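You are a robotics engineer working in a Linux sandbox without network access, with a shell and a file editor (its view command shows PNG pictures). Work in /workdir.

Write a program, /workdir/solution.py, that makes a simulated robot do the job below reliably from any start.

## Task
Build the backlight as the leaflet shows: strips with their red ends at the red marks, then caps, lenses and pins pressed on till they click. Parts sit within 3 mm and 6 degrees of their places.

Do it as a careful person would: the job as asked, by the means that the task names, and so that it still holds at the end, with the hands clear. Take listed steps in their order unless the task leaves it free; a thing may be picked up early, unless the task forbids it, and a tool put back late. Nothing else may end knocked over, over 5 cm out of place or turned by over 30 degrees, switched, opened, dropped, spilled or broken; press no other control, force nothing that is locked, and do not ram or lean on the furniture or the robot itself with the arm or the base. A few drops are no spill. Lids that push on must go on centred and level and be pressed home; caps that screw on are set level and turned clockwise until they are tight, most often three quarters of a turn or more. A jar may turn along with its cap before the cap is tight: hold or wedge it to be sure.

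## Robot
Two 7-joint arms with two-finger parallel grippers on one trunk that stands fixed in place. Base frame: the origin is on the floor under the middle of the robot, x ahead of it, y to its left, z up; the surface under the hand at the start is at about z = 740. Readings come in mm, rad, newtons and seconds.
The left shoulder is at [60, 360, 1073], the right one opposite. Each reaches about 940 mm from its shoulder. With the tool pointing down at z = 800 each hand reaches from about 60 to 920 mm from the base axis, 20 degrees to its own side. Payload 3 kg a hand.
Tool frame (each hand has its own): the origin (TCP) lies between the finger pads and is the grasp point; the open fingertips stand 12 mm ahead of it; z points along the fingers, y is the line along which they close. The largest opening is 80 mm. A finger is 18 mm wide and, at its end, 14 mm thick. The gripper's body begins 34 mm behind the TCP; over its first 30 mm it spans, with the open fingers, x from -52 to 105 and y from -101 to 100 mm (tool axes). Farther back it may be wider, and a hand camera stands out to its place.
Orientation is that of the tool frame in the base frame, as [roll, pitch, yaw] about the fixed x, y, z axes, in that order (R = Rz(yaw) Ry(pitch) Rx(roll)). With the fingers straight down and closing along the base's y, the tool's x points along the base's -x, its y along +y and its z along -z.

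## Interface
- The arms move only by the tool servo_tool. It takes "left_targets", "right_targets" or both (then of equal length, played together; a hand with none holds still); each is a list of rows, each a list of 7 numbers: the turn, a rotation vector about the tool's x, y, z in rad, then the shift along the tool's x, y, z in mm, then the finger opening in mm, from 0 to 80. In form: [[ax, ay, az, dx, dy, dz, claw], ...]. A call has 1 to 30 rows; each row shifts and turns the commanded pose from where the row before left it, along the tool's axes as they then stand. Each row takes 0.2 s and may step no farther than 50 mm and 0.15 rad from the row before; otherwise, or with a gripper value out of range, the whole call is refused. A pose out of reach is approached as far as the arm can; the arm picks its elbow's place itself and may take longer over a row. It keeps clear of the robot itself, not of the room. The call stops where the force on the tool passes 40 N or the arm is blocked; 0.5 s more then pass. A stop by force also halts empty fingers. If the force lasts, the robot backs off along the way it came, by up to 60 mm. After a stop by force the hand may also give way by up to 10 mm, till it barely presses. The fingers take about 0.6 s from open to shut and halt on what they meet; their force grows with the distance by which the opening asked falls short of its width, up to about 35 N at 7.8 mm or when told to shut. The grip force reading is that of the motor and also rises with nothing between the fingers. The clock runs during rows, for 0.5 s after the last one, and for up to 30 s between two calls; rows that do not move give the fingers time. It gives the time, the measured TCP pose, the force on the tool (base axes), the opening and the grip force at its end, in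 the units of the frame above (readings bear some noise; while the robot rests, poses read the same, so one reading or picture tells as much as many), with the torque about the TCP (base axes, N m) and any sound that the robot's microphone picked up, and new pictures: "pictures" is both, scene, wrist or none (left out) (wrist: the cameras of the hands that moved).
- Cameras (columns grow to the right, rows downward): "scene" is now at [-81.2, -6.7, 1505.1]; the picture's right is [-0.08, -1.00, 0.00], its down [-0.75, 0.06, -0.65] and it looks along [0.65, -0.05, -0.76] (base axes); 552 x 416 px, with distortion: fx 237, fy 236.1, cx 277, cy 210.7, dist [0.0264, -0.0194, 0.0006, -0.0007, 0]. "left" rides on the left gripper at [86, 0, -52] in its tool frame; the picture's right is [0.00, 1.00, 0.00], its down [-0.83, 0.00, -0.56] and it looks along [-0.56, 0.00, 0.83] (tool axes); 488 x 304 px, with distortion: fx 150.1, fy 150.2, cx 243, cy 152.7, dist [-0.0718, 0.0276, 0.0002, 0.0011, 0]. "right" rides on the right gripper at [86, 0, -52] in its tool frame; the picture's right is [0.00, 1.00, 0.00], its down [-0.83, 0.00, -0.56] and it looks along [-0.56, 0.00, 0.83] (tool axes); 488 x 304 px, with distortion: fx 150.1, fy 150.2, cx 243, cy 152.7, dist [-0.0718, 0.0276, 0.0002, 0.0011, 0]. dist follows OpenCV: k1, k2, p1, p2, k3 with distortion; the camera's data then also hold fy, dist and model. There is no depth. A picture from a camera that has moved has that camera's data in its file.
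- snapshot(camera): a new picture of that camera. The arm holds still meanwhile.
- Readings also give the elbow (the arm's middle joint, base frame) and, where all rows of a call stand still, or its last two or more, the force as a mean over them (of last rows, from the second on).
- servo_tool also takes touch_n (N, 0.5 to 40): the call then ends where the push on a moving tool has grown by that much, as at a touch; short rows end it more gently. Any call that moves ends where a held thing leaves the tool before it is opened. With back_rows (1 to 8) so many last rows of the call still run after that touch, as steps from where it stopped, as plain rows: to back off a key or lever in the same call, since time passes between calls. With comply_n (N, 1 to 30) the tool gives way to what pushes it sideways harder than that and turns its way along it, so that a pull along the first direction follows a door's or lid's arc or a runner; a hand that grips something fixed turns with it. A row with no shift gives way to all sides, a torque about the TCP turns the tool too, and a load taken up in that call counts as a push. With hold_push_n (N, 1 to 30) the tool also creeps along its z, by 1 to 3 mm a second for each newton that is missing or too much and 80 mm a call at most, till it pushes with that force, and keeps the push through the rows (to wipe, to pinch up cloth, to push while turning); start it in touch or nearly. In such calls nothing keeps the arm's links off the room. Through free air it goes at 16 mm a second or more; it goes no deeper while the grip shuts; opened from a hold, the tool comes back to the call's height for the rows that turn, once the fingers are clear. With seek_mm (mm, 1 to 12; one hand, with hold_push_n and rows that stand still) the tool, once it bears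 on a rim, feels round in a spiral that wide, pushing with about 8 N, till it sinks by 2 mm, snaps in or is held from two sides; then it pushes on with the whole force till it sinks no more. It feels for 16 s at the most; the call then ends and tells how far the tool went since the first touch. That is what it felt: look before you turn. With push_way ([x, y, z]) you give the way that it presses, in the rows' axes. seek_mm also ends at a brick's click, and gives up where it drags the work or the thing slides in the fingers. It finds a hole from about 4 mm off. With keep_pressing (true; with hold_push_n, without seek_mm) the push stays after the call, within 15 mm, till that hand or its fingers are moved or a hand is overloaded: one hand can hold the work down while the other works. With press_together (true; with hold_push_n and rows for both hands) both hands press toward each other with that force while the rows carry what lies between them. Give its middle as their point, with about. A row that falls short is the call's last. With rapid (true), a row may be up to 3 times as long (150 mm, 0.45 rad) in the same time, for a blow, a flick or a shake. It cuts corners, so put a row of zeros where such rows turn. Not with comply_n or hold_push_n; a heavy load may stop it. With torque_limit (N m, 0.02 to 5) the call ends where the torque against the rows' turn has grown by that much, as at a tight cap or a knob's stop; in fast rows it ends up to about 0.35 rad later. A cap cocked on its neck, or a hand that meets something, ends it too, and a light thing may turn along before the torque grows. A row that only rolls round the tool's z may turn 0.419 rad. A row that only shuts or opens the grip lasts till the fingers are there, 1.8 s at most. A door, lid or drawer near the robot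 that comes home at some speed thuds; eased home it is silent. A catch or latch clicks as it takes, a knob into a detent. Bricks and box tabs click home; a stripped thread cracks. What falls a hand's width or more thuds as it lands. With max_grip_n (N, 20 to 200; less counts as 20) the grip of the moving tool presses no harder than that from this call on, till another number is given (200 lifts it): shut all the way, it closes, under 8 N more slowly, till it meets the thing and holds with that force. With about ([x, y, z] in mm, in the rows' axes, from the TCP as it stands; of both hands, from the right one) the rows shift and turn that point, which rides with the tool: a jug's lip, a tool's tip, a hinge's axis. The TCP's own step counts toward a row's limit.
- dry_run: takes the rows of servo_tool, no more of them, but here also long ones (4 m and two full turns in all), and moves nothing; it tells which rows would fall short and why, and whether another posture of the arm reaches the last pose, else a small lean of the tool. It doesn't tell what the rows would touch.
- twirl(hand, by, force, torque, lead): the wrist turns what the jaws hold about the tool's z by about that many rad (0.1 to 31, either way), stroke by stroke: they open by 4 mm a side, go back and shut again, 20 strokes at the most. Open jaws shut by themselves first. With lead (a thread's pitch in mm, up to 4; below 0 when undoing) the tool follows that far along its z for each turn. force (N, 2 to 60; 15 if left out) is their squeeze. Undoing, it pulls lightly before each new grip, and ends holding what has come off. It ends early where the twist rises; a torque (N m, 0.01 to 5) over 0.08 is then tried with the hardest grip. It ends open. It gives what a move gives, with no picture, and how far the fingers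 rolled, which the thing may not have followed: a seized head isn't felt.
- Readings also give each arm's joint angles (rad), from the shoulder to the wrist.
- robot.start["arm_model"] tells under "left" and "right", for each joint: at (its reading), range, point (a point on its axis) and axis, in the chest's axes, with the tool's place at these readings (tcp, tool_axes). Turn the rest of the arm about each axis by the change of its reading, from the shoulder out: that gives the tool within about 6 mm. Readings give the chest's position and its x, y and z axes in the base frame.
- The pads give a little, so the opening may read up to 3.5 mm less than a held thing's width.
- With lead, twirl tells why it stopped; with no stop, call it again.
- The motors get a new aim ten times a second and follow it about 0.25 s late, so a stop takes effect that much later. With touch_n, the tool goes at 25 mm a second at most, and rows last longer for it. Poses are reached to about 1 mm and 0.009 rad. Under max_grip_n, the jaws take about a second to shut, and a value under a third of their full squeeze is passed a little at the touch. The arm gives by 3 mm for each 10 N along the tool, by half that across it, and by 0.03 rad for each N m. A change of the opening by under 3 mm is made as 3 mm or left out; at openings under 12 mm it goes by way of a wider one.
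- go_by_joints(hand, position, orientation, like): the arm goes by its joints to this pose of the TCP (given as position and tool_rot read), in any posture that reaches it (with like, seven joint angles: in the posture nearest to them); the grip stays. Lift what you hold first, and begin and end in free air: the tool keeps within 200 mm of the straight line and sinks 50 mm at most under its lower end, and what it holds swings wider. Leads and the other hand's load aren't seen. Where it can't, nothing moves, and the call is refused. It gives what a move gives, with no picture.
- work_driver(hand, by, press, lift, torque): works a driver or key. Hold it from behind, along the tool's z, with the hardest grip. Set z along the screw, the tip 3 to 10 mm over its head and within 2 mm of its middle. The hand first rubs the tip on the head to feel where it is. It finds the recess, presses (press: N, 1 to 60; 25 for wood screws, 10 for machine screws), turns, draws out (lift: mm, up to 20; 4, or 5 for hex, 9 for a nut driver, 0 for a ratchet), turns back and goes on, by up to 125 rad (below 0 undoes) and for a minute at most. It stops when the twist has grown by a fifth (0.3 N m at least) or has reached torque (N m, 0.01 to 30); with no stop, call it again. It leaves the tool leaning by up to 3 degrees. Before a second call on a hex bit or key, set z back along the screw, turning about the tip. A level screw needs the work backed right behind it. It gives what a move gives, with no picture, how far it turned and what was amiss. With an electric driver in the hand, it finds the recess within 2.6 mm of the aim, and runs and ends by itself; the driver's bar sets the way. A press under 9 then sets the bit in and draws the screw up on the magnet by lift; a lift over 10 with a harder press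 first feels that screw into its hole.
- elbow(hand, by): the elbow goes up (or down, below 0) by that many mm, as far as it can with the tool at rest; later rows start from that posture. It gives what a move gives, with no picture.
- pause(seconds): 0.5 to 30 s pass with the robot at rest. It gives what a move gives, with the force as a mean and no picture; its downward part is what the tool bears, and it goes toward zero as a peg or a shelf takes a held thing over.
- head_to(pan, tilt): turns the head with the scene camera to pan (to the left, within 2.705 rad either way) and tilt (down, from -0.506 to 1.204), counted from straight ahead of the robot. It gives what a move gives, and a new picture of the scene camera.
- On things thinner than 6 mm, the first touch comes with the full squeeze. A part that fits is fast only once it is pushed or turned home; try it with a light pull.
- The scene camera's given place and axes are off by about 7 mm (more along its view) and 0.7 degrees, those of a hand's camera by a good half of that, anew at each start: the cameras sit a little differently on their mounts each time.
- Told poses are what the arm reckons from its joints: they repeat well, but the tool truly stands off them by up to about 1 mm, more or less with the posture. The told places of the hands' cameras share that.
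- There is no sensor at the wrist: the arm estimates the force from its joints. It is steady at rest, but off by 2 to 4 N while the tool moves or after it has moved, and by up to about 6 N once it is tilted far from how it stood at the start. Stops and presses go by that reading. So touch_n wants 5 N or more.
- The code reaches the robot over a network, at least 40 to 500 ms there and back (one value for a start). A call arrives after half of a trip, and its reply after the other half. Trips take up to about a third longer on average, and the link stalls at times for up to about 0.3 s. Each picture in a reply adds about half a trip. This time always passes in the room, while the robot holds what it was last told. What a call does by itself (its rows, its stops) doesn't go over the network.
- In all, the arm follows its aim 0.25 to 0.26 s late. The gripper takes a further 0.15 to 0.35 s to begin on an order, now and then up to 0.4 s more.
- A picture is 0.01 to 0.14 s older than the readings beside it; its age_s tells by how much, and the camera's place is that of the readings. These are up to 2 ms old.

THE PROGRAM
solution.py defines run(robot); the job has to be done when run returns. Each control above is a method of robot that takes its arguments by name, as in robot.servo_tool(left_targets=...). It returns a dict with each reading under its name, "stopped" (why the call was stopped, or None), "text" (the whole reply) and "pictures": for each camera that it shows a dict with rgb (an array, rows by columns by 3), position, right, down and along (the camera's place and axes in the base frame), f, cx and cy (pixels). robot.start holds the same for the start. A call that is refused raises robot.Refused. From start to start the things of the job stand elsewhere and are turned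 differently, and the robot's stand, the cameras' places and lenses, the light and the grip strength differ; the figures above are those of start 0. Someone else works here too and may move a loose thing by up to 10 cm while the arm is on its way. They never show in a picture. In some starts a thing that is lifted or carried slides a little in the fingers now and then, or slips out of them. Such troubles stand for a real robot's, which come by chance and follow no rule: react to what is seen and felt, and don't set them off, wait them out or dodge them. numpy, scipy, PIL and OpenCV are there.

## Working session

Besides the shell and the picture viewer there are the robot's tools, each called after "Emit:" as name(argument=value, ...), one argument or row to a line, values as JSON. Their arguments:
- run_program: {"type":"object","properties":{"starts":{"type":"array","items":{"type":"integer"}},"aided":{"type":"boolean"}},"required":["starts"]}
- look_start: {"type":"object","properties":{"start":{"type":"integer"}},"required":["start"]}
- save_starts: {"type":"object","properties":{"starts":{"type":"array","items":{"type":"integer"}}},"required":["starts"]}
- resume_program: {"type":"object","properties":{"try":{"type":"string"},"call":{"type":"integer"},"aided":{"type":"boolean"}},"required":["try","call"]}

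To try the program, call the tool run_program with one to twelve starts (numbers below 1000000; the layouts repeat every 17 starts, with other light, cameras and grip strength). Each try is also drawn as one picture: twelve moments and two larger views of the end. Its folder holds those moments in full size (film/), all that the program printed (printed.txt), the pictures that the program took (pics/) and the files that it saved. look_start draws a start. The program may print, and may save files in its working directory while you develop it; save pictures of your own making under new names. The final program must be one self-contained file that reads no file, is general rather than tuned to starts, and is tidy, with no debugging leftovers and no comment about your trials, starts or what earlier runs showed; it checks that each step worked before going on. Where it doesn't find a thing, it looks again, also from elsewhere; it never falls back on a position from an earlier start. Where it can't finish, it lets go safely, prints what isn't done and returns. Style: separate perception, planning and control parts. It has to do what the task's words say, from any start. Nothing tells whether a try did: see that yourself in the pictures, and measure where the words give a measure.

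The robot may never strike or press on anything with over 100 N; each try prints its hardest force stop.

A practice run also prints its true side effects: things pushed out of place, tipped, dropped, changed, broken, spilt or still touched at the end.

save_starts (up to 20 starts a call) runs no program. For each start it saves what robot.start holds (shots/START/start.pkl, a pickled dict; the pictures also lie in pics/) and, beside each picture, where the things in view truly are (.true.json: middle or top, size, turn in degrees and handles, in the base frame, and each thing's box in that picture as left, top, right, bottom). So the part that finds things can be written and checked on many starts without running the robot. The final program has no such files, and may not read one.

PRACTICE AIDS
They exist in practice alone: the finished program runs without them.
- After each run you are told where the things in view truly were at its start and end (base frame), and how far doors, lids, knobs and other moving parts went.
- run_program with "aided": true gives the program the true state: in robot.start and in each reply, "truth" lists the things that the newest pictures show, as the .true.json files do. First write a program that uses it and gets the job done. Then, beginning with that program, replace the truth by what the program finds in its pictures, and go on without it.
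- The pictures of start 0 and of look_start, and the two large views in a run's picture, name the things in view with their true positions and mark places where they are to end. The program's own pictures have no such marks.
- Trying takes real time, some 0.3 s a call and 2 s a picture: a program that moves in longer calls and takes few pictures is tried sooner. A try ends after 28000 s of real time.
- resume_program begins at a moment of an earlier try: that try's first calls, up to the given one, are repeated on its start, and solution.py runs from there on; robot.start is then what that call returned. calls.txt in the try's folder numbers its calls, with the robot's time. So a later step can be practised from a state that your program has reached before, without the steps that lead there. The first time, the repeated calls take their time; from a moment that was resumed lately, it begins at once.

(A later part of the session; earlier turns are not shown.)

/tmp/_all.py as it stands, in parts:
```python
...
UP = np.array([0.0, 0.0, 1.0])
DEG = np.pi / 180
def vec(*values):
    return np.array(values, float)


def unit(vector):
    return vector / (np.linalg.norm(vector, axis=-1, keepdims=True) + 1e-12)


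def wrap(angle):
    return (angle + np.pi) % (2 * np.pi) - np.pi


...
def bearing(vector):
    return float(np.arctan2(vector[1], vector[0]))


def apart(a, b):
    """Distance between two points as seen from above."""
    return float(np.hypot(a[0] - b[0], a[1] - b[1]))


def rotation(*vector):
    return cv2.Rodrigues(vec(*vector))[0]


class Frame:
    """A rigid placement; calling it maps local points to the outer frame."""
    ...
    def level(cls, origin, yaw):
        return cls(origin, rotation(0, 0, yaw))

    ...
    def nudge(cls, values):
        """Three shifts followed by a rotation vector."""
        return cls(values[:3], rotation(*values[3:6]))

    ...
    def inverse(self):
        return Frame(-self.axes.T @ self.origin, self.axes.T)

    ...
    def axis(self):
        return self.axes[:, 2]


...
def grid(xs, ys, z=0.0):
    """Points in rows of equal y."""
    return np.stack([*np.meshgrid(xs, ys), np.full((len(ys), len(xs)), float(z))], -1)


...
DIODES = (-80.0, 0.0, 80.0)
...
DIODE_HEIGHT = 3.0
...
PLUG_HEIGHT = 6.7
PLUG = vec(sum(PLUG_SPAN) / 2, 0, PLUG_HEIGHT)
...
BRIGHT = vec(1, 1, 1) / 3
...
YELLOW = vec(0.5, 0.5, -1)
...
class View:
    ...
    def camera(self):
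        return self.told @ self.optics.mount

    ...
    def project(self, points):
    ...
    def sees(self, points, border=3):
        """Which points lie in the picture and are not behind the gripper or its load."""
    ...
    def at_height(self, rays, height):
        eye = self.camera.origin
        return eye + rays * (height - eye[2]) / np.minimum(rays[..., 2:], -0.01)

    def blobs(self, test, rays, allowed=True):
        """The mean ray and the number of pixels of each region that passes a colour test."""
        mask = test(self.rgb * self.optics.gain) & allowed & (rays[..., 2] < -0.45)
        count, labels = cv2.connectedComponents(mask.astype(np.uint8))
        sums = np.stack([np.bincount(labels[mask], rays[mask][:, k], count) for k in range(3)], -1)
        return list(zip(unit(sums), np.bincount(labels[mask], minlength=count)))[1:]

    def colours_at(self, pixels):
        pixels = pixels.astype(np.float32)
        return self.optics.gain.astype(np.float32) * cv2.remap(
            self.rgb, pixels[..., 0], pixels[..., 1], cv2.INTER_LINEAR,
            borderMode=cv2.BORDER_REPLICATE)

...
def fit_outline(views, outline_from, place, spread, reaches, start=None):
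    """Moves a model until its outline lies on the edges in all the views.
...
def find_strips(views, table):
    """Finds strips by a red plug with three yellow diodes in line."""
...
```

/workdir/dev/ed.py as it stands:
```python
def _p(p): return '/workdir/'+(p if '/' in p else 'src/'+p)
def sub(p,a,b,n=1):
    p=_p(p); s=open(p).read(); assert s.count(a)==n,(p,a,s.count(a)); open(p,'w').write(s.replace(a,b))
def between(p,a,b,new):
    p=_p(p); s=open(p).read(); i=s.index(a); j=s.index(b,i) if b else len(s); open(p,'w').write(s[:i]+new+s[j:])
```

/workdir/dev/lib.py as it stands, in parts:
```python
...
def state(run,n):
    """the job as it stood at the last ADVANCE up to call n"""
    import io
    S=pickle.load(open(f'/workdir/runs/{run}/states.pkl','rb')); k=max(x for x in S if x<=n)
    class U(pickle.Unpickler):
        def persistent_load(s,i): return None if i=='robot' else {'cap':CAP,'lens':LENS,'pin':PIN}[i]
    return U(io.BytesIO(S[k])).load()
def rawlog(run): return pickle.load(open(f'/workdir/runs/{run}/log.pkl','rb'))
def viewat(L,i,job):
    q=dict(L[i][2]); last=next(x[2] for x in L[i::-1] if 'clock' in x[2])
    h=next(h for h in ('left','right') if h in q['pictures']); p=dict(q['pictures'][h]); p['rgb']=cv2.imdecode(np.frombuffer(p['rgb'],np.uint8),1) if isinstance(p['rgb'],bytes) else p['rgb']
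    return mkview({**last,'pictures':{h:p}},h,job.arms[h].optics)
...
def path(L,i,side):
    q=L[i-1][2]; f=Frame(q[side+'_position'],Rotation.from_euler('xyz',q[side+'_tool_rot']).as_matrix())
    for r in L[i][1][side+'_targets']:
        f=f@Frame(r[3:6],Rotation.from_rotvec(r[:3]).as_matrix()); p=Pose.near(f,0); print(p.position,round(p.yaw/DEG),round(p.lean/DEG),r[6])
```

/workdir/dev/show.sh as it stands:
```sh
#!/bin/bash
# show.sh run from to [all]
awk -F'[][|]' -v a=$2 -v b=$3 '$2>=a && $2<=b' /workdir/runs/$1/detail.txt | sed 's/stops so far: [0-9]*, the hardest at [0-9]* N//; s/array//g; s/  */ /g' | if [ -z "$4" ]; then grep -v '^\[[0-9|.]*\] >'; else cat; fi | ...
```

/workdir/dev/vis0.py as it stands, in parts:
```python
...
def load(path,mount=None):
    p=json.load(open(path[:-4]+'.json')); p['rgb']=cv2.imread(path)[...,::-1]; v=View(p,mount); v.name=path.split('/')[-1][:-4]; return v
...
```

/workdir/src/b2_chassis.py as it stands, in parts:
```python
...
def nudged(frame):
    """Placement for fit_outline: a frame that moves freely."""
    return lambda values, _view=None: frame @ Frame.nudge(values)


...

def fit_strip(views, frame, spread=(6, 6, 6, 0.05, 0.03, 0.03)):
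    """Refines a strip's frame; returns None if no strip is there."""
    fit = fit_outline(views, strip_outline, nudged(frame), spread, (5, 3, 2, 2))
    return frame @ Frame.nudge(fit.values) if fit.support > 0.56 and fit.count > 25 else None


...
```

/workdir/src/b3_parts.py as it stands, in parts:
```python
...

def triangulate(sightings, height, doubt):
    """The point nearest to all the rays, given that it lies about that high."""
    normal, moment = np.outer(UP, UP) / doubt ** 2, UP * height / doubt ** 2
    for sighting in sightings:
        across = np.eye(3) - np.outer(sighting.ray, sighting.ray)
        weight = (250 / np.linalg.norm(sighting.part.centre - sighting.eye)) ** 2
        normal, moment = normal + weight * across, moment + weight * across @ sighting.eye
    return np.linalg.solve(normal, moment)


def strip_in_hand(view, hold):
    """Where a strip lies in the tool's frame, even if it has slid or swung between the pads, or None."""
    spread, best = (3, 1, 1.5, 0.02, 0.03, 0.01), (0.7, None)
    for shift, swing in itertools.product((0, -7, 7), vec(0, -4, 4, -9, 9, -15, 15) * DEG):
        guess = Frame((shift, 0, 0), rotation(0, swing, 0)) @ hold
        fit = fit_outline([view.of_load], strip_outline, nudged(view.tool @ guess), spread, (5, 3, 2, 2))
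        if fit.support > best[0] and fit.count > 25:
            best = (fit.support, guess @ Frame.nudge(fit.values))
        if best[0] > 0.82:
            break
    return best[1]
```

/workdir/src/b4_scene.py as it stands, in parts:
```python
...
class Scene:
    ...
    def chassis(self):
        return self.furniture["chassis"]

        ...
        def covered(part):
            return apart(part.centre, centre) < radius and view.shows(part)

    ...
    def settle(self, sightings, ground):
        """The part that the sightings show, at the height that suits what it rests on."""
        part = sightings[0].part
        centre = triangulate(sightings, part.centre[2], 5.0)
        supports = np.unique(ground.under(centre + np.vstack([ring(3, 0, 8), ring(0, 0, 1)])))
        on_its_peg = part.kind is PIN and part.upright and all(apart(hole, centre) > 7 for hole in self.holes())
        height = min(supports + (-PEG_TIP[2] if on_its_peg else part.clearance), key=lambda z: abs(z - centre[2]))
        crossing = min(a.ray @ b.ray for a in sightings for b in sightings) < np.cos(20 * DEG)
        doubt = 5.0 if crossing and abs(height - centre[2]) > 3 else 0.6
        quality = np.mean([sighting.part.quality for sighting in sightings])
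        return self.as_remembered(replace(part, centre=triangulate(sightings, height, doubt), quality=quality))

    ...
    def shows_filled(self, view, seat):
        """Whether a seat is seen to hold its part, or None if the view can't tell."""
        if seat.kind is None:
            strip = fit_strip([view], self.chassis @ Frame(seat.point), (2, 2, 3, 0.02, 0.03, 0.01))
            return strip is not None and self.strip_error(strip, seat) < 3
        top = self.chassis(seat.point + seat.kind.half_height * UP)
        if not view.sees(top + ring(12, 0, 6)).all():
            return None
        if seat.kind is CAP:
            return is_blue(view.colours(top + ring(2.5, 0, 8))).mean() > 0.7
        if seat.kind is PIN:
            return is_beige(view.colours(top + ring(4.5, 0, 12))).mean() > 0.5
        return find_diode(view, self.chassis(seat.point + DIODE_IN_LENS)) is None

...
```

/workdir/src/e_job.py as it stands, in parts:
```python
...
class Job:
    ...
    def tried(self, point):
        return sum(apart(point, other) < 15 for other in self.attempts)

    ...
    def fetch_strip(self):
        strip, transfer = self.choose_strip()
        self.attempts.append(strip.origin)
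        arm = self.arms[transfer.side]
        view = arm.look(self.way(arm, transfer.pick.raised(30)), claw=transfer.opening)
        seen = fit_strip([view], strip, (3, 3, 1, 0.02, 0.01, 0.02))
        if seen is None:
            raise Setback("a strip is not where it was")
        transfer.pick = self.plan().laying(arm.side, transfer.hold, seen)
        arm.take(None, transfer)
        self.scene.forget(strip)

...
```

View /workdir/v/a.png

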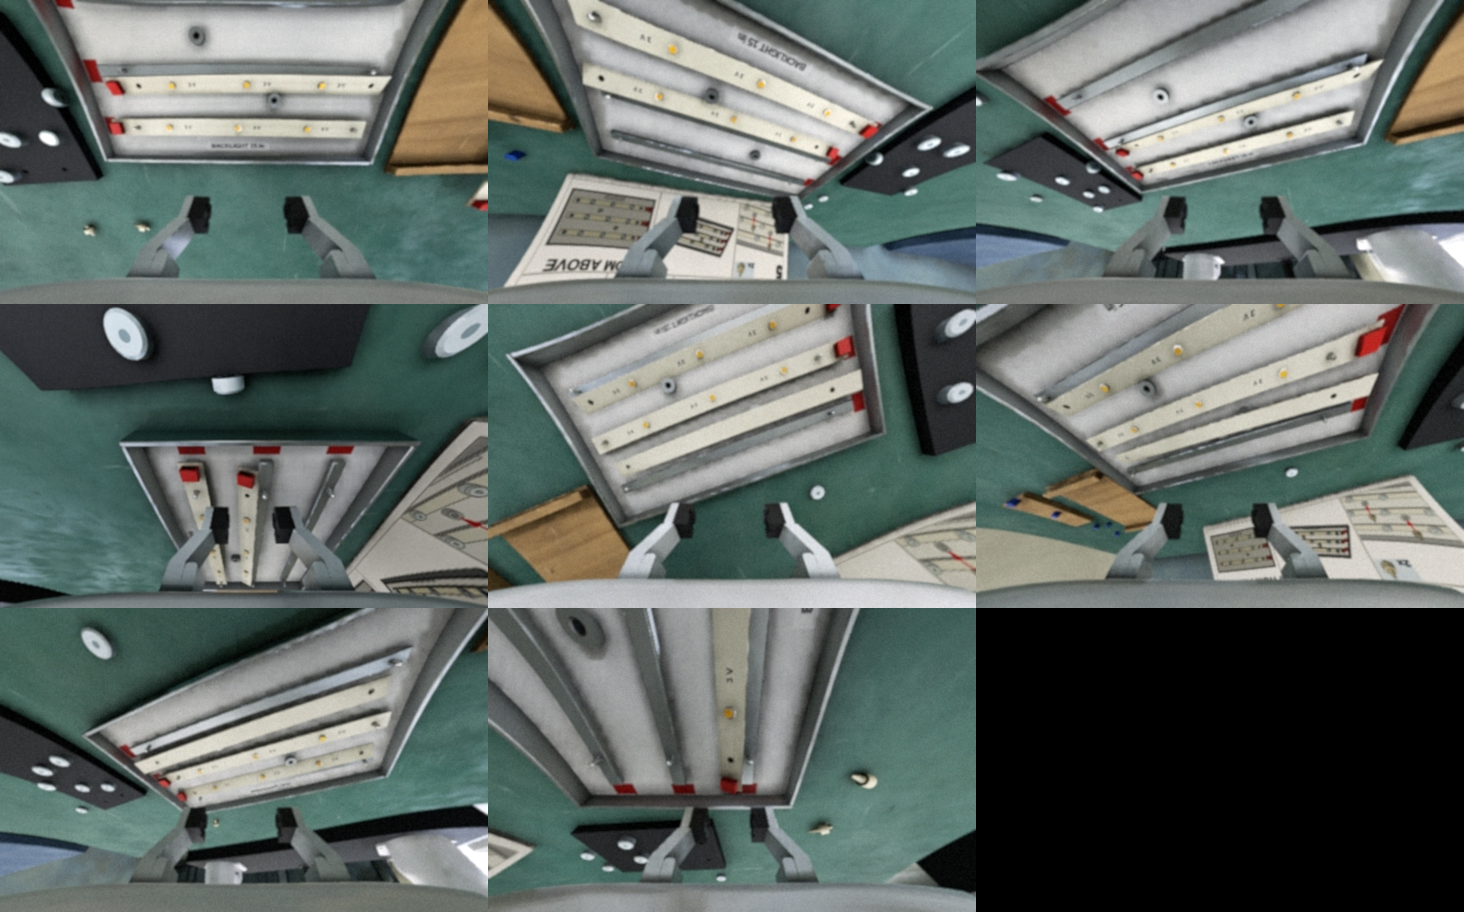

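```bash
cd /workdir; for a in "301 31 147" "304 138 184" "306 53 126"; do set -- $a; echo == $1; W=200 dev/show.sh 036_start$1 $2 $3 | grep -v "chassis (\|ADVANCE" | sed 's/SURVEY.*strips/SURVEY strips/; s/{.cap.*//' | head -34; done
```

```text
== 301
[31|130.6] !! DROP 1 (54,-19) yaw 7 tilt 13 z 4..34
[32|134.3] EXTRA 0 90 [628.0, -34.0, 759.0] -11.0 13 [744.0, 774.0]
[33|136.4] EXTRA 32 90 [628.0, -34.0, 759.0] -11.0 13 [744.0, 774.0]
[34|141.9] EXTRA 32 -90 [628.0, -34.0, 759.0] -11.0 13 [744.0, 774.0]
[48|174.2] SURVEY strips 4 
[48|174.2] FOUND [ 194.9 -251.1 20.7] [-0.6 -0.1 26.2] [ 54.3 -19. 17.3] [12. -3.5 7.5] [-24.9 -30. 11.6] [ 7.1 -3.7 8. ] [ 172.8 -206.2 20.6] [-0.2 -0.1 26.2]
[50|195.4] lower right (682,-249,768.6 y8 l0) over -0.4 xy [ 0.1 -0. ] yaw 0.28 F [-0.5 0.3 -0.2] 
[51|196.8] grip 18.6 [0.1 0. 7.1] seating
[54|203.6] !! DROP 2 (54,-19) yaw 7 tilt 13 z 4..34
[55|207.3] EXTRA 0 90 [628.0, -34.0, 759.0] -11.0 13 [744.0, 774.0]
[56|209.4] EXTRA 32 90 [628.0, -34.0, 759.0] -11.0 13 [744.0, 774.0]
[57|214.9] EXTRA 32 -90 [628.0, -34.0, 759.0] -11.0 13 [744.0, 774.0]
[69|244.9] filled? lens at (-80, -60) None
[69|244.9] filled? lens at (0, -60) None
[69|244.9] filled? lens at (-80, 0) None
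[69|244.9] filled? lens at (0, 0) None
[69|244.9] filled? lens at (-80, 60) None
[69|244.9] filled? lens at (0, 60) None
[69|244.9] filled? lens at (80, 60) None
[69|244.9] SURVEY strips 4 
[69|244.9] FOUND [ 66.3 -40.2 18.7] [ 7.5 -2.1 9.6] [-12.4 -53.4 15.9] [ 6.2 -2.3 9.3] [ 53.9 -16.5 11.6] [ 4.8 -0.7 9.1] [ 195.4 -250.9 20.3] [-0.4 -0.1 26.2]
[71|268.6] lower right (689,-298,768.5 y8 l0) over 0.3 xy [0.3 0.4] yaw -0.12 F [-1.5 0.9 0.4] 
[72|270.0] grip 18.6 [0.4 0. 7.8] seating
[73|273.3] in hand (([-0.1, -0.2, 0.3]), ([-0.1, -0.1, -0. ]))
[74|274.8] in hand (([-0.2, -0.1, -0.8]), ([0. , 0.1, 0.1]))
[75|277.1] lower right (602,58,761.9 y-18 l0) over -0.1 xy [-0.3 0.4] yaw 0.13 F [-0.1 0.2 1.8] 
[79|283.4] LAID
[79|283.4] !! Trying again: no strip that can be taken is in sight.
[91|314.6] SURVEY strips 4 
[93|336.9] lower right (540,79,760.9 y-18 l-4) over 0.8 xy [ 0. -0.4] yaw -0.53 F [-1. 0.2 -1.3] 
[94|338.2] grip 18.9 [-63.9 0. 8.3] seating
[95|340.3] in hand (([0.5, 0.1, 4. ]), ([-0.2, -2.7, 0.4]))
[96|341.7] in hand (([0.1, 0.2, 1.1]), ([-0.4, -1.1, -0. ]))
[97|343.8] lower right (540,78,761.0 y-19 l-4) over 0.4 xy [ 0. -0.1] yaw 0.26 F [-0.2 1.4 1. ] 
== 304
[138|501.5] !! DROP 5 (143,71) yaw 39 tilt 19 z 13..38
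[139|504.9] EXTRA 0 90 [680.0, -137.0, 765.0] -52.0 19 [753.0, 778.0]
[140|507.2] EXTRA 32 90 [680.0, -137.0, 765.0] -52.0 19 [753.0, 778.0]
[141|512.2] EXTRA 32 -90 [680.0, -137.0, 765.0] -52.0 19 [753.0, 778.0]
[154|547.1] SURVEY strips 1 
[154|547.1] FOUND [142.8 70. 23.3] [-9.1 -2.1 38.4]
[156|570.4] lower right (668,-124,770.6 y127 l-2) over 0.1 xy [ 0.4 -0.4] yaw 0.19 F [ 1. -0.5 0. ] 
[159|575.6] !! Trying again: the fingers did not find what was seen.
[173|610.4] SURVEY strips 0 
[173|610.4] !! Trying again: no strip that can be taken is in sight.
[183|652.4] SURVEY strips 0 
[183|652.4] !! Trying again: no strip that can be taken is in sight.
== 306
[53|224.3] !! DROP 2 (16,-73) yaw -8 tilt 56 z 4..37
[54|226.6] EXTRA 0 90 [598.0, -100.0, 760.0] 9.0 56 [744.0, 777.0]
[55|228.8] EXTRA 32 90 [598.0, -100.0, 760.0] 9.0 56 [744.0, 777.0]
[56|235.1] EXTRA 32 -90 [598.0, -100.0, 760.0] 9.0 56 [744.0, 777.0]
[67|265.6] filled? lens at (0, 0) None
[67|265.6] filled? lens at (80, 0) None
[67|265.6] filled? lens at (80, 60) None
[67|265.6] SURVEY strips 3 
[67|265.6] FOUND [ 17.5 -38.2 7.9] [ 0.7 1.1 -4.5] [ 22.7 -307.4 20.3] [ 0.1 -0. -16.8] [ 14.8 -76.3 18.6] [-24.3 1.8 -7.3]
[68|285.6] !! Trying again: a strip is not where it was.
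[80|315.6] SURVEY strips 3 
[82|336.4] lower right (714,-46,771.2 y10 l-6) over 0.0 xy [ 0.3 -0.4] yaw -0.15 F [ 1.8 -1.1 1.5] 
[83|337.9] grip 18.8 [125.2 0. 7.5] seating
[84|340.3] in hand (([-0.4, 0.1, -0. ]), ([ 0.3, -0.3, 0.1]))
[85|341.9] in hand (([-0.1, 0.3, 0. ]), ([ 0.2, 0.2, -0.1]))
[86|344.1] lower right (665,59,760.3 y17 l-10) over 0.6 xy [0.4 0.3] yaw -0.04 F [1.6 0. 2.6] 
[90|350.5] LAID
[94|362.0] !! Trying again: a strip is not where it was.
[105|390.7] SURVEY strips 2 
[107|413.7] !! Trying again: a strip is not where it was.
[120|445.9] SURVEY strips 2 
[122|468.9] lower right (673,-322,768.0 y180 l0) over -0.5 xy [-0.1 -0.3] yaw -0.07 F [ 2. -0.3 -0.3] 
[123|470.5] grip 18.8 [-0.1 0. 7. ] seating
[126|478.9] !! DROP 3 (1,0) yaw 0 tilt 0 z 11..20
```

```bash
cd /workdir; W=170 dev/show.sh 036_start303 57 312 | grep -v "chassis (\|ADVANCE\|PRESS" | sed 's/SURVEY.*strips/SURVEY strips/; s/{.cap.*//' | awk '/lower/{n++; if(n>2) next} !/lower/{n=0} {print}' | head -60
```

```text
[57|211.5] !! DROP 2 (1,-45) yaw 0 tilt 25 z 4..21
[59|219.2] EXTRA 0 90 [684.0, 42.0, 752.0] -170.0 25 [744.0, 761.0]
[60|221.3] EXTRA 32 90 [684.0, 42.0, 752.0] -170.0 25 [744.0, 761.0]
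[62|227.6] EXTRA 32 -90 [684.0, 42.0, 752.0] -170.0 25 [744.0, 761.0]
[72|255.8] SURVEY strips 4 
[72|255.8] FOUND [ 27.9 128.4 22. ] [ -0.1 0.2 -140. ] [ 47. 244. 20.5] [ 1.2 -0. 169.8] [-32.3 76.6 21.1] [ 0.2 -1.5 38.8] [ 2.1 -44.8 11.5] [-14.4 -0. -0.3]
[73|274.9] !! Trying again: a strip is not where it was.
[85|304.8] SURVEY strips 4 
[86|324.0] !! Trying again: a strip is not where it was.
[98|354.3] SURVEY strips 4 
[100|374.8] lower right (751,-59,768.4 y50 l-1) over 0.1 xy [-0.1 -0.1] yaw -0.22 F [-0.1 -1.4 1.7] 
[101|376.2] grip 18.9 [-17.8 -0. 7.6] seating
[103|380.3] in hand None
[105|385.6] lower right (751,-59,768.4 y50 l-1) over -0.5 xy [ 0.4 -0.5] yaw 0.24 F [-1.1 -2.1 0.1] 
[107|388.4] !! Trying again: the strip has shifted in the hand.
[119|417.8] SURVEY strips 4 
[121|438.1] lower right (623,-211,773.3 y50 l-20) over -0.8 xy [1.5 0.2] yaw 0.0 F [ 0.9 -1.1 1.3] touch 
[122|439.5] grip 18.9 [-98.9 0. 9.7] seating
[123|444.6] in hand (([0.8, 0.5, 0.6]), ([ 0. , -0.3, -0.1]))
[124|446.1] in hand (([ 0.3, -0.3, 0. ]), ([ 0. , -0.2, 0. ]))
[126|449.6] lower right (782,73,763.5 y190 l-21) over 3.5 xy [-0.4 0.3] yaw 0.21 F [ 0.3 -1.3 0.6] touch 
[134|458.0] lower right (781,73,763.5 y190 l-21) over 3.6 xy [0.3 0.5] yaw 0.25 F [-0.5 -2.2 -0.1] touch 
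[204|530.4] !! Trying again: the strip did not go over its studs.
[218|566.5] SURVEY strips 2 
[219|587.8] in hand (([-0.6, -0.4, 1.6]), ([ 0.4, -0.5, -0.1]))
[222|592.0] in hand (([0.7, 0.3, 0.5]), ([-0.3, -0.7, -0. ]))
[223|594.0] lower right (793,13,763.6 y190 l-22) over 1.4 xy [-0.1 0.2] yaw 0.07 F [-0.1 -1.9 3.4] 
[228|602.0] filled? strip at (0, 0) False
[228|602.0] !! Trying again: the strip does not lie flat on its rib.
[240|633.8] SURVEY strips 3 
[244|658.9] lower left (695,-3,766.2 y-170 l2) over -0.4 xy [-0.8 -0.2] yaw 0.1 F [1.1 0.9 2. ] 
[245|660.3] grip 18.9 [0.9 0. 7. ] seating
[248|665.0] in hand (([-0.1, -0.8, -0.3]), ([-0.2, 0.3, -0.2]))
[249|666.5] chassis None
[249|666.5] in hand (([ 0.4, -0.1, 0.2]), ([ 0., -0., 0.]))
[250|668.7] lower left (694,-4,760.2 y-170 l0) over 0.3 xy [-0.2 0.2] yaw -0.07 F [0.5 0.9 3.6] 
[254|674.8] LAID
[256|683.6] lower left (822,65,765.7 y9 l10) over -1.6 xy [ 0. -0.4] yaw -0.1 F [1.2 1.2 1.4] 
[257|685.0] grip 12.7 [-139.9 -0. 14.8] seating
[261|693.1] !! DROP 3 (-1,-36) yaw -3 tilt 180 z 4..13
[262|695.4] EXTRA 0 90 [688.0, 33.0, 748.0] -173.0 180 [744.0, 753.0]
[263|700.9] EXTRA 32 90 [688.0, 33.0, 748.0] -173.0 180 [744.0, 753.0]
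[264|705.9] EXTRA 32 -90 [688.0, 33.0, 748.0] -173.0 180 [744.0, 753.0]
[273|729.3] SURVEY strips 1 
[273|729.3] FOUND [ 45.5 244.2 20.2] [ -0.1 -0. 170.3]
[275|747.5] lower right (690,-252,768.3 y-0 l-0) over -0.1 xy [ 0.1 -0.1] yaw -0.16 F [ 0. -0.5 0.8] 
[276|748.9] grip 18.9 [0.1 0. 7.4] seating
[280|760.2] !! DROP 4 (17,56) yaw -72 tilt 2 z 11..32
[281|762.4] EXTRA 0 90 [687.0, -62.0, 762.0] 117.0 2 [751.0, 772.0]
[282|764.3] EXTRA 32 90 [687.0, -62.0, 762.0] 117.0 2 [751.0, 772.0]
[283|769.2] EXTRA 32 -90 [687.0, -62.0, 762.0] 117.0 2 [751.0, 772.0]
[295|799.1] SURVEY strips 1 
[295|799.1] FOUND [17.4 56.2 19.4] [ -0.7 2.2 -72.6]
[298|821.6] lower left (685,-61,767.0 y-63 l3) over 0.2 xy [0.1 0.3] yaw -0.28 F [0.1 0.6 2.6] 
[299|823.0] grip 18.9 [ 0.2 -0. 7.7] seating
[300|826.8] in hand (([-0.3, -0.2, 0.6]), ([ 0. , -0.3, 0.2]))
[301|828.3] in hand (([ 0. , -0.2, -0.3]), ([ 0.2, -0.1, 0. ]))
[303|831.8] lower left (684,55,760.9 y9 l0) over 3.9 xy [ 0.8 -0.4] yaw 0.02 F [-0.3 1.8 2.1] touch 
[310|839.1] lower left (684,55,760.9 y9 l0) over 3.8 xy [ 0.6 -0.5] yaw 0.02 F [0.7 0.2 4.5] touch 
```

```bash
cd /workdir; cat > dev/drops.py <<'E'
"""the dropped strips of a drop test: for each, the survey's views, the close views and the true strips"""
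import sys; sys.path.insert(0,'/workdir/dev')
from lib import *
import re,os
def cases(prefix='036',only=None):
    for d in sorted(glob.glob(f'/workdir/runs/{prefix}_start*')):
        run=os.path.basename(d)
        if only and not any(run.endswith(str(o)) for o in only): continue
        D=open(d+'/detail.txt').read().split('\n'); L=rawlog(run); cur=None
        for l in D:
            m=re.match(r'\[(\d+)\|',l)
            if not m: continue
            n=int(m[1])
            if '!! DROP' in l: cur=dict(run=run,n=n,extra=[],label=run[-3:]+' '+l.split('!! ')[1])
            elif cur and 'EXTRA' in l: cur['extra'].append(n)
            elif cur and 'FOUND' in l:
                job=state(run,n); first=max([cur['n']]+cur['extra'])
                cur['survey']=[viewat(L,i,job) for i in range(first+1,n+1) if L[i][2]['pictures']]
                cur['close']=[viewat(L,i,job) for i in cur['extra']]
                T=[]
                for i in range(n,cur['n']-1,-1):
                    for t in L[i][2].get('truth') or []:
                        if t['name']=='diode strip' and all(apart(t['centre'],u['centre'])>4 for u in T): T.append(t)
                cur['truth']=T; cur['job']=job; yield cur; cur=None
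MID=vec(0,0,2.35)
def match(strip,T):
    t=min(T,key=lambda t:np.linalg.norm(strip(MID)-t['centre'])); tilt=np.degrees(np.arccos(min(1,strip.axis[2])))
    return t,strip(MID)-t['centre'],wrap(strip.yaw-t['yaw']*DEG)/DEG,tilt
def rpy(f): return Rotation.from_matrix(f.axes).as_euler('xyz',degrees=True).round(1)
E
cat > dev/d1.py <<'E'
from drops import *
C=list(cases()); pickle.dump([{k:v for k,v in c.items() if k not in('survey','close','job')} for c in C],open('/tmp/dropinfo.pkl','wb'))
ghost=miss=0
for c in C:
    t0=time.time(); S=find_strips(c['survey'],c['job'].scene.table); out=[]; hit=set()
    for s in S:
        t,d,dy,tilt=match(s,c['truth'])
        if np.linalg.norm(d[:2])>10 or abs(dy)>6: out.append('GHOST'); ghost+=1
        else:
            hit.add(id(t))
            if np.abs(d).max()>3.5 or abs(tilt-t['tilt'])>6: out.append(f"d{d.round(1)} tilt {tilt:.0f}/{t['tilt']}")
    for t in c['truth']:
        if id(t) not in hit: out.append(f"MISS tilt {t['tilt']}"); miss+=1
    if out: print(c['label'],len(c['survey']),len(c['truth']),out)
print(len(C),'ghosts',ghost,'missed',miss,round(time.time()-t0,1))
E
cd dev; time python3 d1.py
```

```text
301 DROP 1 (54,-19) yaw 7 tilt 13 z 4..34 10 3 ['GHOST']
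301 DROP 2 (54,-19) yaw 7 tilt 13 z 4..34 8 3 ['GHOST', 'd[ 0.2  2.  -4.7] tilt 5/13']
303 DROP 1 (27,127) yaw -140 tilt 0 z 18..29 8 3 ['GHOST']
303 DROP 2 (1,-45) yaw 0 tilt 25 z 4..21 8 3 ['GHOST', 'd[-0.6 -2.   1.8] tilt 14/25']
303 DROP 3 (-1,-36) yaw -3 tilt 180 z 4..13 8 3 ['MISS tilt 180']
303 DROP 4 (17,56) yaw -72 tilt 2 z 11..32 9 3 ['MISS tilt 178']
304 DROP 4 (-3,-15) yaw -0 tilt 23 z 4..21 8 3 ['d[1.  0.7 1.6] tilt 16/23']
304 DROP 5 (143,71) yaw 39 tilt 19 z 13..38 9 3 ['d[-0.1  0.7  1.3] tilt 9/19']
305 DROP 3 (8,-15) yaw 1 tilt 24 z 4..21 8 3 ['d[ 1.4 -0.9  0.9] tilt 15/24']
305 DROP 4 (-4,83) yaw -2 tilt 0 z 4..13 8 3 ['d[ 1.5 -0.5  0.6] tilt 15/25', 'd[1.7 0.4 1.9] tilt 6/0']
306 DROP 1 (18,-41) yaw -7 tilt 4 z 4..32 8 3 ['d[-0.2  0.4 -8.5] tilt 1/4']
306 DROP 2 (16,-73) yaw -8 tilt 56 z 4..37 8 3 ['d[-1.2  2.7 -7.6] tilt 1/4', 'd[ 0.1 -2.5  0.8] tilt 24/56']
306 DROP 3 (1,0) yaw 0 tilt 0 z 11..20 8 3 ['d[ 0.3 -2.2  2. ] tilt 16/56']
306 DROP 4 (-1,-1) yaw -1 tilt 0 z 21..30 8 3 ['d[-1.1  0.4  0.7] tilt 3/55']
307 DROP 4 (39,-80) yaw -3 tilt 2 z 11..29 8 3 ['d[ 0.  -0.5 -3.5] tilt 3/2']
307 DROP 5 (40,-129) yaw 1 tilt 0 z 0..9 8 3 ['MISS tilt 0']
307 DROP 6 (-1,60) yaw -0 tilt 0 z 11..20 8 3 ['d[-0.3  1.5 -8.5] tilt 8/0']
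310 DROP 1 (-4,-46) yaw -0 tilt 23 z 4..21 8 3 ['d[-0.   0.5  1.2] tilt 12/23']
310 DROP 2 (171,94) yaw 61 tilt 6 z 9..39 8 3 ['d[-0.4  0.2  1.3] tilt 14/24']
310 DROP 3 (-6,36) yaw -0 tilt 175 z -3..18 8 3 ['d[-0.5  0.1  1.1] tilt 12/24', 'MISS tilt 175']
310 DROP 4 (-1,-60) yaw -0 tilt 0 z 11..20 8 3 ['GHOST', 'MISS tilt 175']
59 ghosts 5 missed 5 2.0
real	2m45.130s
user	2m40.208s
sys	0m2.766s
```

```bash
cd /workdir; python3 - <<'E'
import sys; sys.path.insert(0,'/workdir/dev')
from ed import *
between('b2_chassis.py','def fit_strip(',None,'''def fit_strip(views, frame, spread):
    """Refines a strip's frame; returns the fit's support and the frame, or 0 and None if no strip is there."""
    fit = fit_outline(views, strip_outline, nudged(frame), spread, (5, 3, 2, 2))
    return (fit.support, frame @ Frame.nudge(fit.values)) if fit.support > 0.56 and fit.count > 25 else (0.0, None)


def find_diode(view, point, scope=6.0):
    """The middle of the bare diode near a point, or None if it is covered."""
    steps = np.arange(-scope, scope + 0.1, 0.25)
    points = point + grid(steps, steps)
    colours = view.colours_at(view.project(points))
    yellow = colours @ YELLOW
    if (yellow / (colours @ BRIGHT + 20)).max() < 0.2:
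        return None
    weights = (yellow - (np.median(yellow) + yellow.max()) / 2).clip(0)
    return np.tensordot(weights, points, 2) / weights.sum()


def triangulate(sights, height, doubt):
    """The point nearest to some lines of sight, each from an eye to a point, given that it lies about that high."""
    normal, moment = np.outer(UP, UP) / doubt ** 2, UP * height / doubt ** 2
    for eye, point in sights:
        across = (np.eye(3) - np.outer(unit(point - eye), unit(point - eye))) * 250 ** 2 / np.sum((point - eye) ** 2)
        normal, moment = normal + across, moment + across @ eye
    return np.linalg.solve(normal, moment)


def trace_strip(views, guess, rolls):
    """Like fit_strip, for a strip that may lie aslant: its diodes give its line, about which the rolls are tried."""
    diodes = {}
    for x in DIODES:
        point = guess((x, 0, DIODE_HEIGHT))
        sights = [(view.camera.origin, find_diode(view, point, 10)) for view in views if view.sees(point[None])[0]]
        sights = [(eye, spot) for eye, spot in sights if spot is not None]
        if sights:
            diodes[x] = triangulate(sights, point[2], 10.0)
    if len(diodes) < 2:
        return 0.0, None
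    along, middle = np.polyfit(list(diodes), list(diodes.values()), 1)
    line = Frame.level(middle, bearing(along)) @ Frame(axes=rotation(0, -np.arcsin(unit(along)[2]), 0))
    guesses = [line @ Frame(axes=rotation(roll, 0, 0)) @ Frame(-DIODE_HEIGHT * UP) for roll in rolls]
    return max((fit_strip(views, guess, (3, 3, 3, 0.12, 0.03, 0.02)) for guess in guesses), key=lambda pair: pair[0])


def find_strips(views, table):
    """Finds strips by a red plug with three yellow diodes in line."""
    yaws = np.arange(0, 360, 0.5) * DEG
    diodes = np.array([(x, 0, DIODE_HEIGHT) for x in DIODES])
    probes = diodes[:, None] + np.outer((0, -9, 9), (1, 0, 0)) - PLUG
    fan = np.stack([probes @ rotation(0, 0, yaw).T for yaw in yaws])
    plugs = [(view, ray) for view in views for ray, pixels in view.blobs(is_red, view.rays) if pixels > 5]
    found = []
    for view, ray in sorted(plugs, key=lambda plug: plug[1][2]):
        guesses = np.array([view.at_height(ray, table + height + PLUG_HEIGHT) for height in range(2, 30, 3)])
        if any(apart(guess, strip(PLUG)) < 8 for guess in guesses for _, strip in found):
            continue
        points = (guesses[:, None, None, None] + fan).reshape(-1, 3, 3)
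        yellow = np.array([other.colours_at(other.project(points)) @ YELLOW for other in views])
        seen = np.array([other.sees(points[:, 0]) for other in views])
        contrast = (seen * (yellow[..., 0] - yellow[..., 1:].max(-1))).max(0).clip(0, 50)
        scores = contrast.reshape(len(guesses), len(yaws), len(DIODES)).sum(-1)
        index, turn = np.unravel_index(scores.argmax(), scores.shape)
        guess = Frame.level(guesses[index], yaws[turn]) @ Frame(-PLUG)
        # The two arms don't quite agree, so only one of them is asked.
        nearest = sorted((other for other in views if other.optics is view.optics),
                         key=lambda other: (other is not view, apart(other.camera.origin, guess.origin)))
        support, strip = trace_strip(nearest[:3], guess, [0.0]) if scores.max() > 45 else (0.0, None)
        if strip:
            found.append((support + scores.max() / 150, strip))
    # A red mark in line with two diodes looks much like a strip, so each diode goes to the best claim on it.
    strips = []
    for _, strip in sorted(found, key=lambda pair: -pair[0]):
        if all(sum(apart(a, b) < 12 for a in strip(diodes) for b in other(diodes)) < 2 for other in strips):
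            strips.append(strip)
    return strips
''')
between('b3_parts.py','def triangulate(','def strip_in_hand','')
sub('b4_scene.py','''        centre = triangulate(sightings, part.centre[2], 5.0)
''','''        sights = [(sighting.eye, sighting.part.centre) for sighting in sightings]
        centre = triangulate(sights, part.centre[2], 5.0)
''')
sub('b4_scene.py','triangulate(sightings, height, doubt)','triangulate(sights, height, doubt)')
sub('b4_scene.py','strip = fit_strip([view], self.chassis','_, strip = fit_strip([view], self.chassis')
sub('e_job.py','seen = fit_strip(','_, seen = fit_strip(')
E
cat > dev/d1.py <<'E'
from drops import *
import os
if os.path.exists('/tmp/dropcases.pkl'): C=pickle.load(open('/tmp/dropcases.pkl','rb'))
else:
    C=list(cases())
    for c in C:
        c['table']=c['job'].scene.table
        for v in c['survey']+c['close']: v.rgb=v.rgb.astype(np.uint8)
    pickle.dump(C,open('/tmp/dropcases.pkl','wb'))
ghost=miss=0; tt=[]
for c in C:
    if len(sys.argv)>1 and not any(c['label'].startswith(a) for a in sys.argv[1:]): continue
    for v in c['survey']+c['close']: v.rgb=v.rgb.astype(np.float32)
    t0=time.time(); S=find_strips(c['survey'],c['table']); out=[]; hit=set(); tt.append(time.time()-t0)
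    for s in S:
        t,d,dy,tilt=match(s,c['truth'])
        if np.linalg.norm(d[:2])>10 or abs(dy)>6: out.append('GHOST'); ghost+=1
        else:
            hit.add(id(t))
            if np.abs(d).max()>3.5 or abs(tilt-t['tilt'])>6: out.append(f"d{d.round(1)} tilt {tilt:.0f}/{t['tilt']}")
            p=c['job'].scene.chassis.inverse()(t['centre'])
            x,y=map(float,re.search(r'\((.*?),(.*?)\)',c['label']).groups())
            if abs(p[0]-x)<4 and abs(p[1]-y)<4:
                sup,f=trace_strip(c['close'],s,np.arange(-80,81,20)*DEG)
                if f is None: out.append('CLOSE FAILS')
                else:
                    t,d,dy,tilt=match(f,c['truth'])
                    if np.abs(d).max()>1.8 or abs(tilt-t['tilt'])>2.5 or sup<.75 or t['tilt']>12: out.append(f"close{len(c['close'])} {sup:.2f} d{d.round(1)} tilt {tilt:.0f}/{t['tilt']}")
    for t in c['truth']:
        if id(t) not in hit: out.append(f"MISS tilt {t['tilt']}"); miss+=1
    if out: print(c['label'],out)
    c['survey']=c['close']=None
print(len(C),'ghosts',ghost,'missed',miss,np.mean(tt).round(1))
E
cd dev; time python3 d1.py
```

```text
301 DROP 1 (54,-19) yaw 7 tilt 13 z 4..34 ['close3 0.95 d[-0.  -0.2  0.1] tilt 12/13']
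301 DROP 2 (54,-19) yaw 7 tilt 13 z 4..34 ['close3 0.88 d[-0.  -0.2  0.3] tilt 11/13']
302 DROP 6 (80,75) yaw 15 tilt 3 z 10..31 ['close3 0.98 d[ 0.2 -2.1 -0.1] tilt 4/3']
303 DROP 2 (1,-45) yaw 0 tilt 25 z 4..21 ['close3 0.88 d[-0.1 -0.6  0.1] tilt 23/25']
303 DROP 3 (-1,-36) yaw -3 tilt 180 z 4..13 ['MISS tilt 180']
303 DROP 4 (17,56) yaw -72 tilt 2 z 11..32 ['MISS tilt 178']
304 DROP 4 (-3,-15) yaw -0 tilt 23 z 4..21 ['close3 0.96 d[0.6 0.7 1.1] tilt 22/23']
304 DROP 5 (143,71) yaw 39 tilt 19 z 13..38 ['close3 0.89 d[ 0.3 -0.5 -0.1] tilt 18/19']
305 DROP 3 (8,-15) yaw 1 tilt 24 z 4..21 ['close3 0.89 d[ 0.2 -0.4  1. ] tilt 25/24']
305 DROP 4 (-4,83) yaw -2 tilt 0 z 4..13 ['d[1.8 0.4 1.7] tilt 10/0', 'close3 0.72 d[0.1 0.4 1.8] tilt 2/0']
306 DROP 1 (18,-41) yaw -7 tilt 4 z 4..32 ['d[-0.2  0.4 -8.6] tilt 3/4']
306 DROP 2 (16,-73) yaw -8 tilt 56 z 4..37 ['d[-0.  -1.3  0.8] tilt 50/56', 'close3 0.76 d[-0.2  0.4  0.4] tilt 63/56', 'd[-1.2  2.7 -7.6] tilt 1/4']
306 DROP 4 (-1,-1) yaw -1 tilt 0 z 21..30 ['d[-0.8 -1.2  0.7] tilt 36/55']
310 DROP 1 (-4,-46) yaw -0 tilt 23 z 4..21 ['d[0.1 0.5 1.1] tilt 17/23', 'close3 0.79 d[-0.2  0.3 -0.2] tilt 23/23']
310 DROP 3 (-6,36) yaw -0 tilt 175 z -3..18 ['d[-0.4 -0.1  0.9] tilt 18/24', 'MISS tilt 175']
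310 DROP 4 (-1,-60) yaw -0 tilt 0 z 11..20 ['MISS tilt 175']
59 ghosts 0 missed 4 3.0
real	3m18.127s
user	3m14.690s
sys	0m1.706s
```

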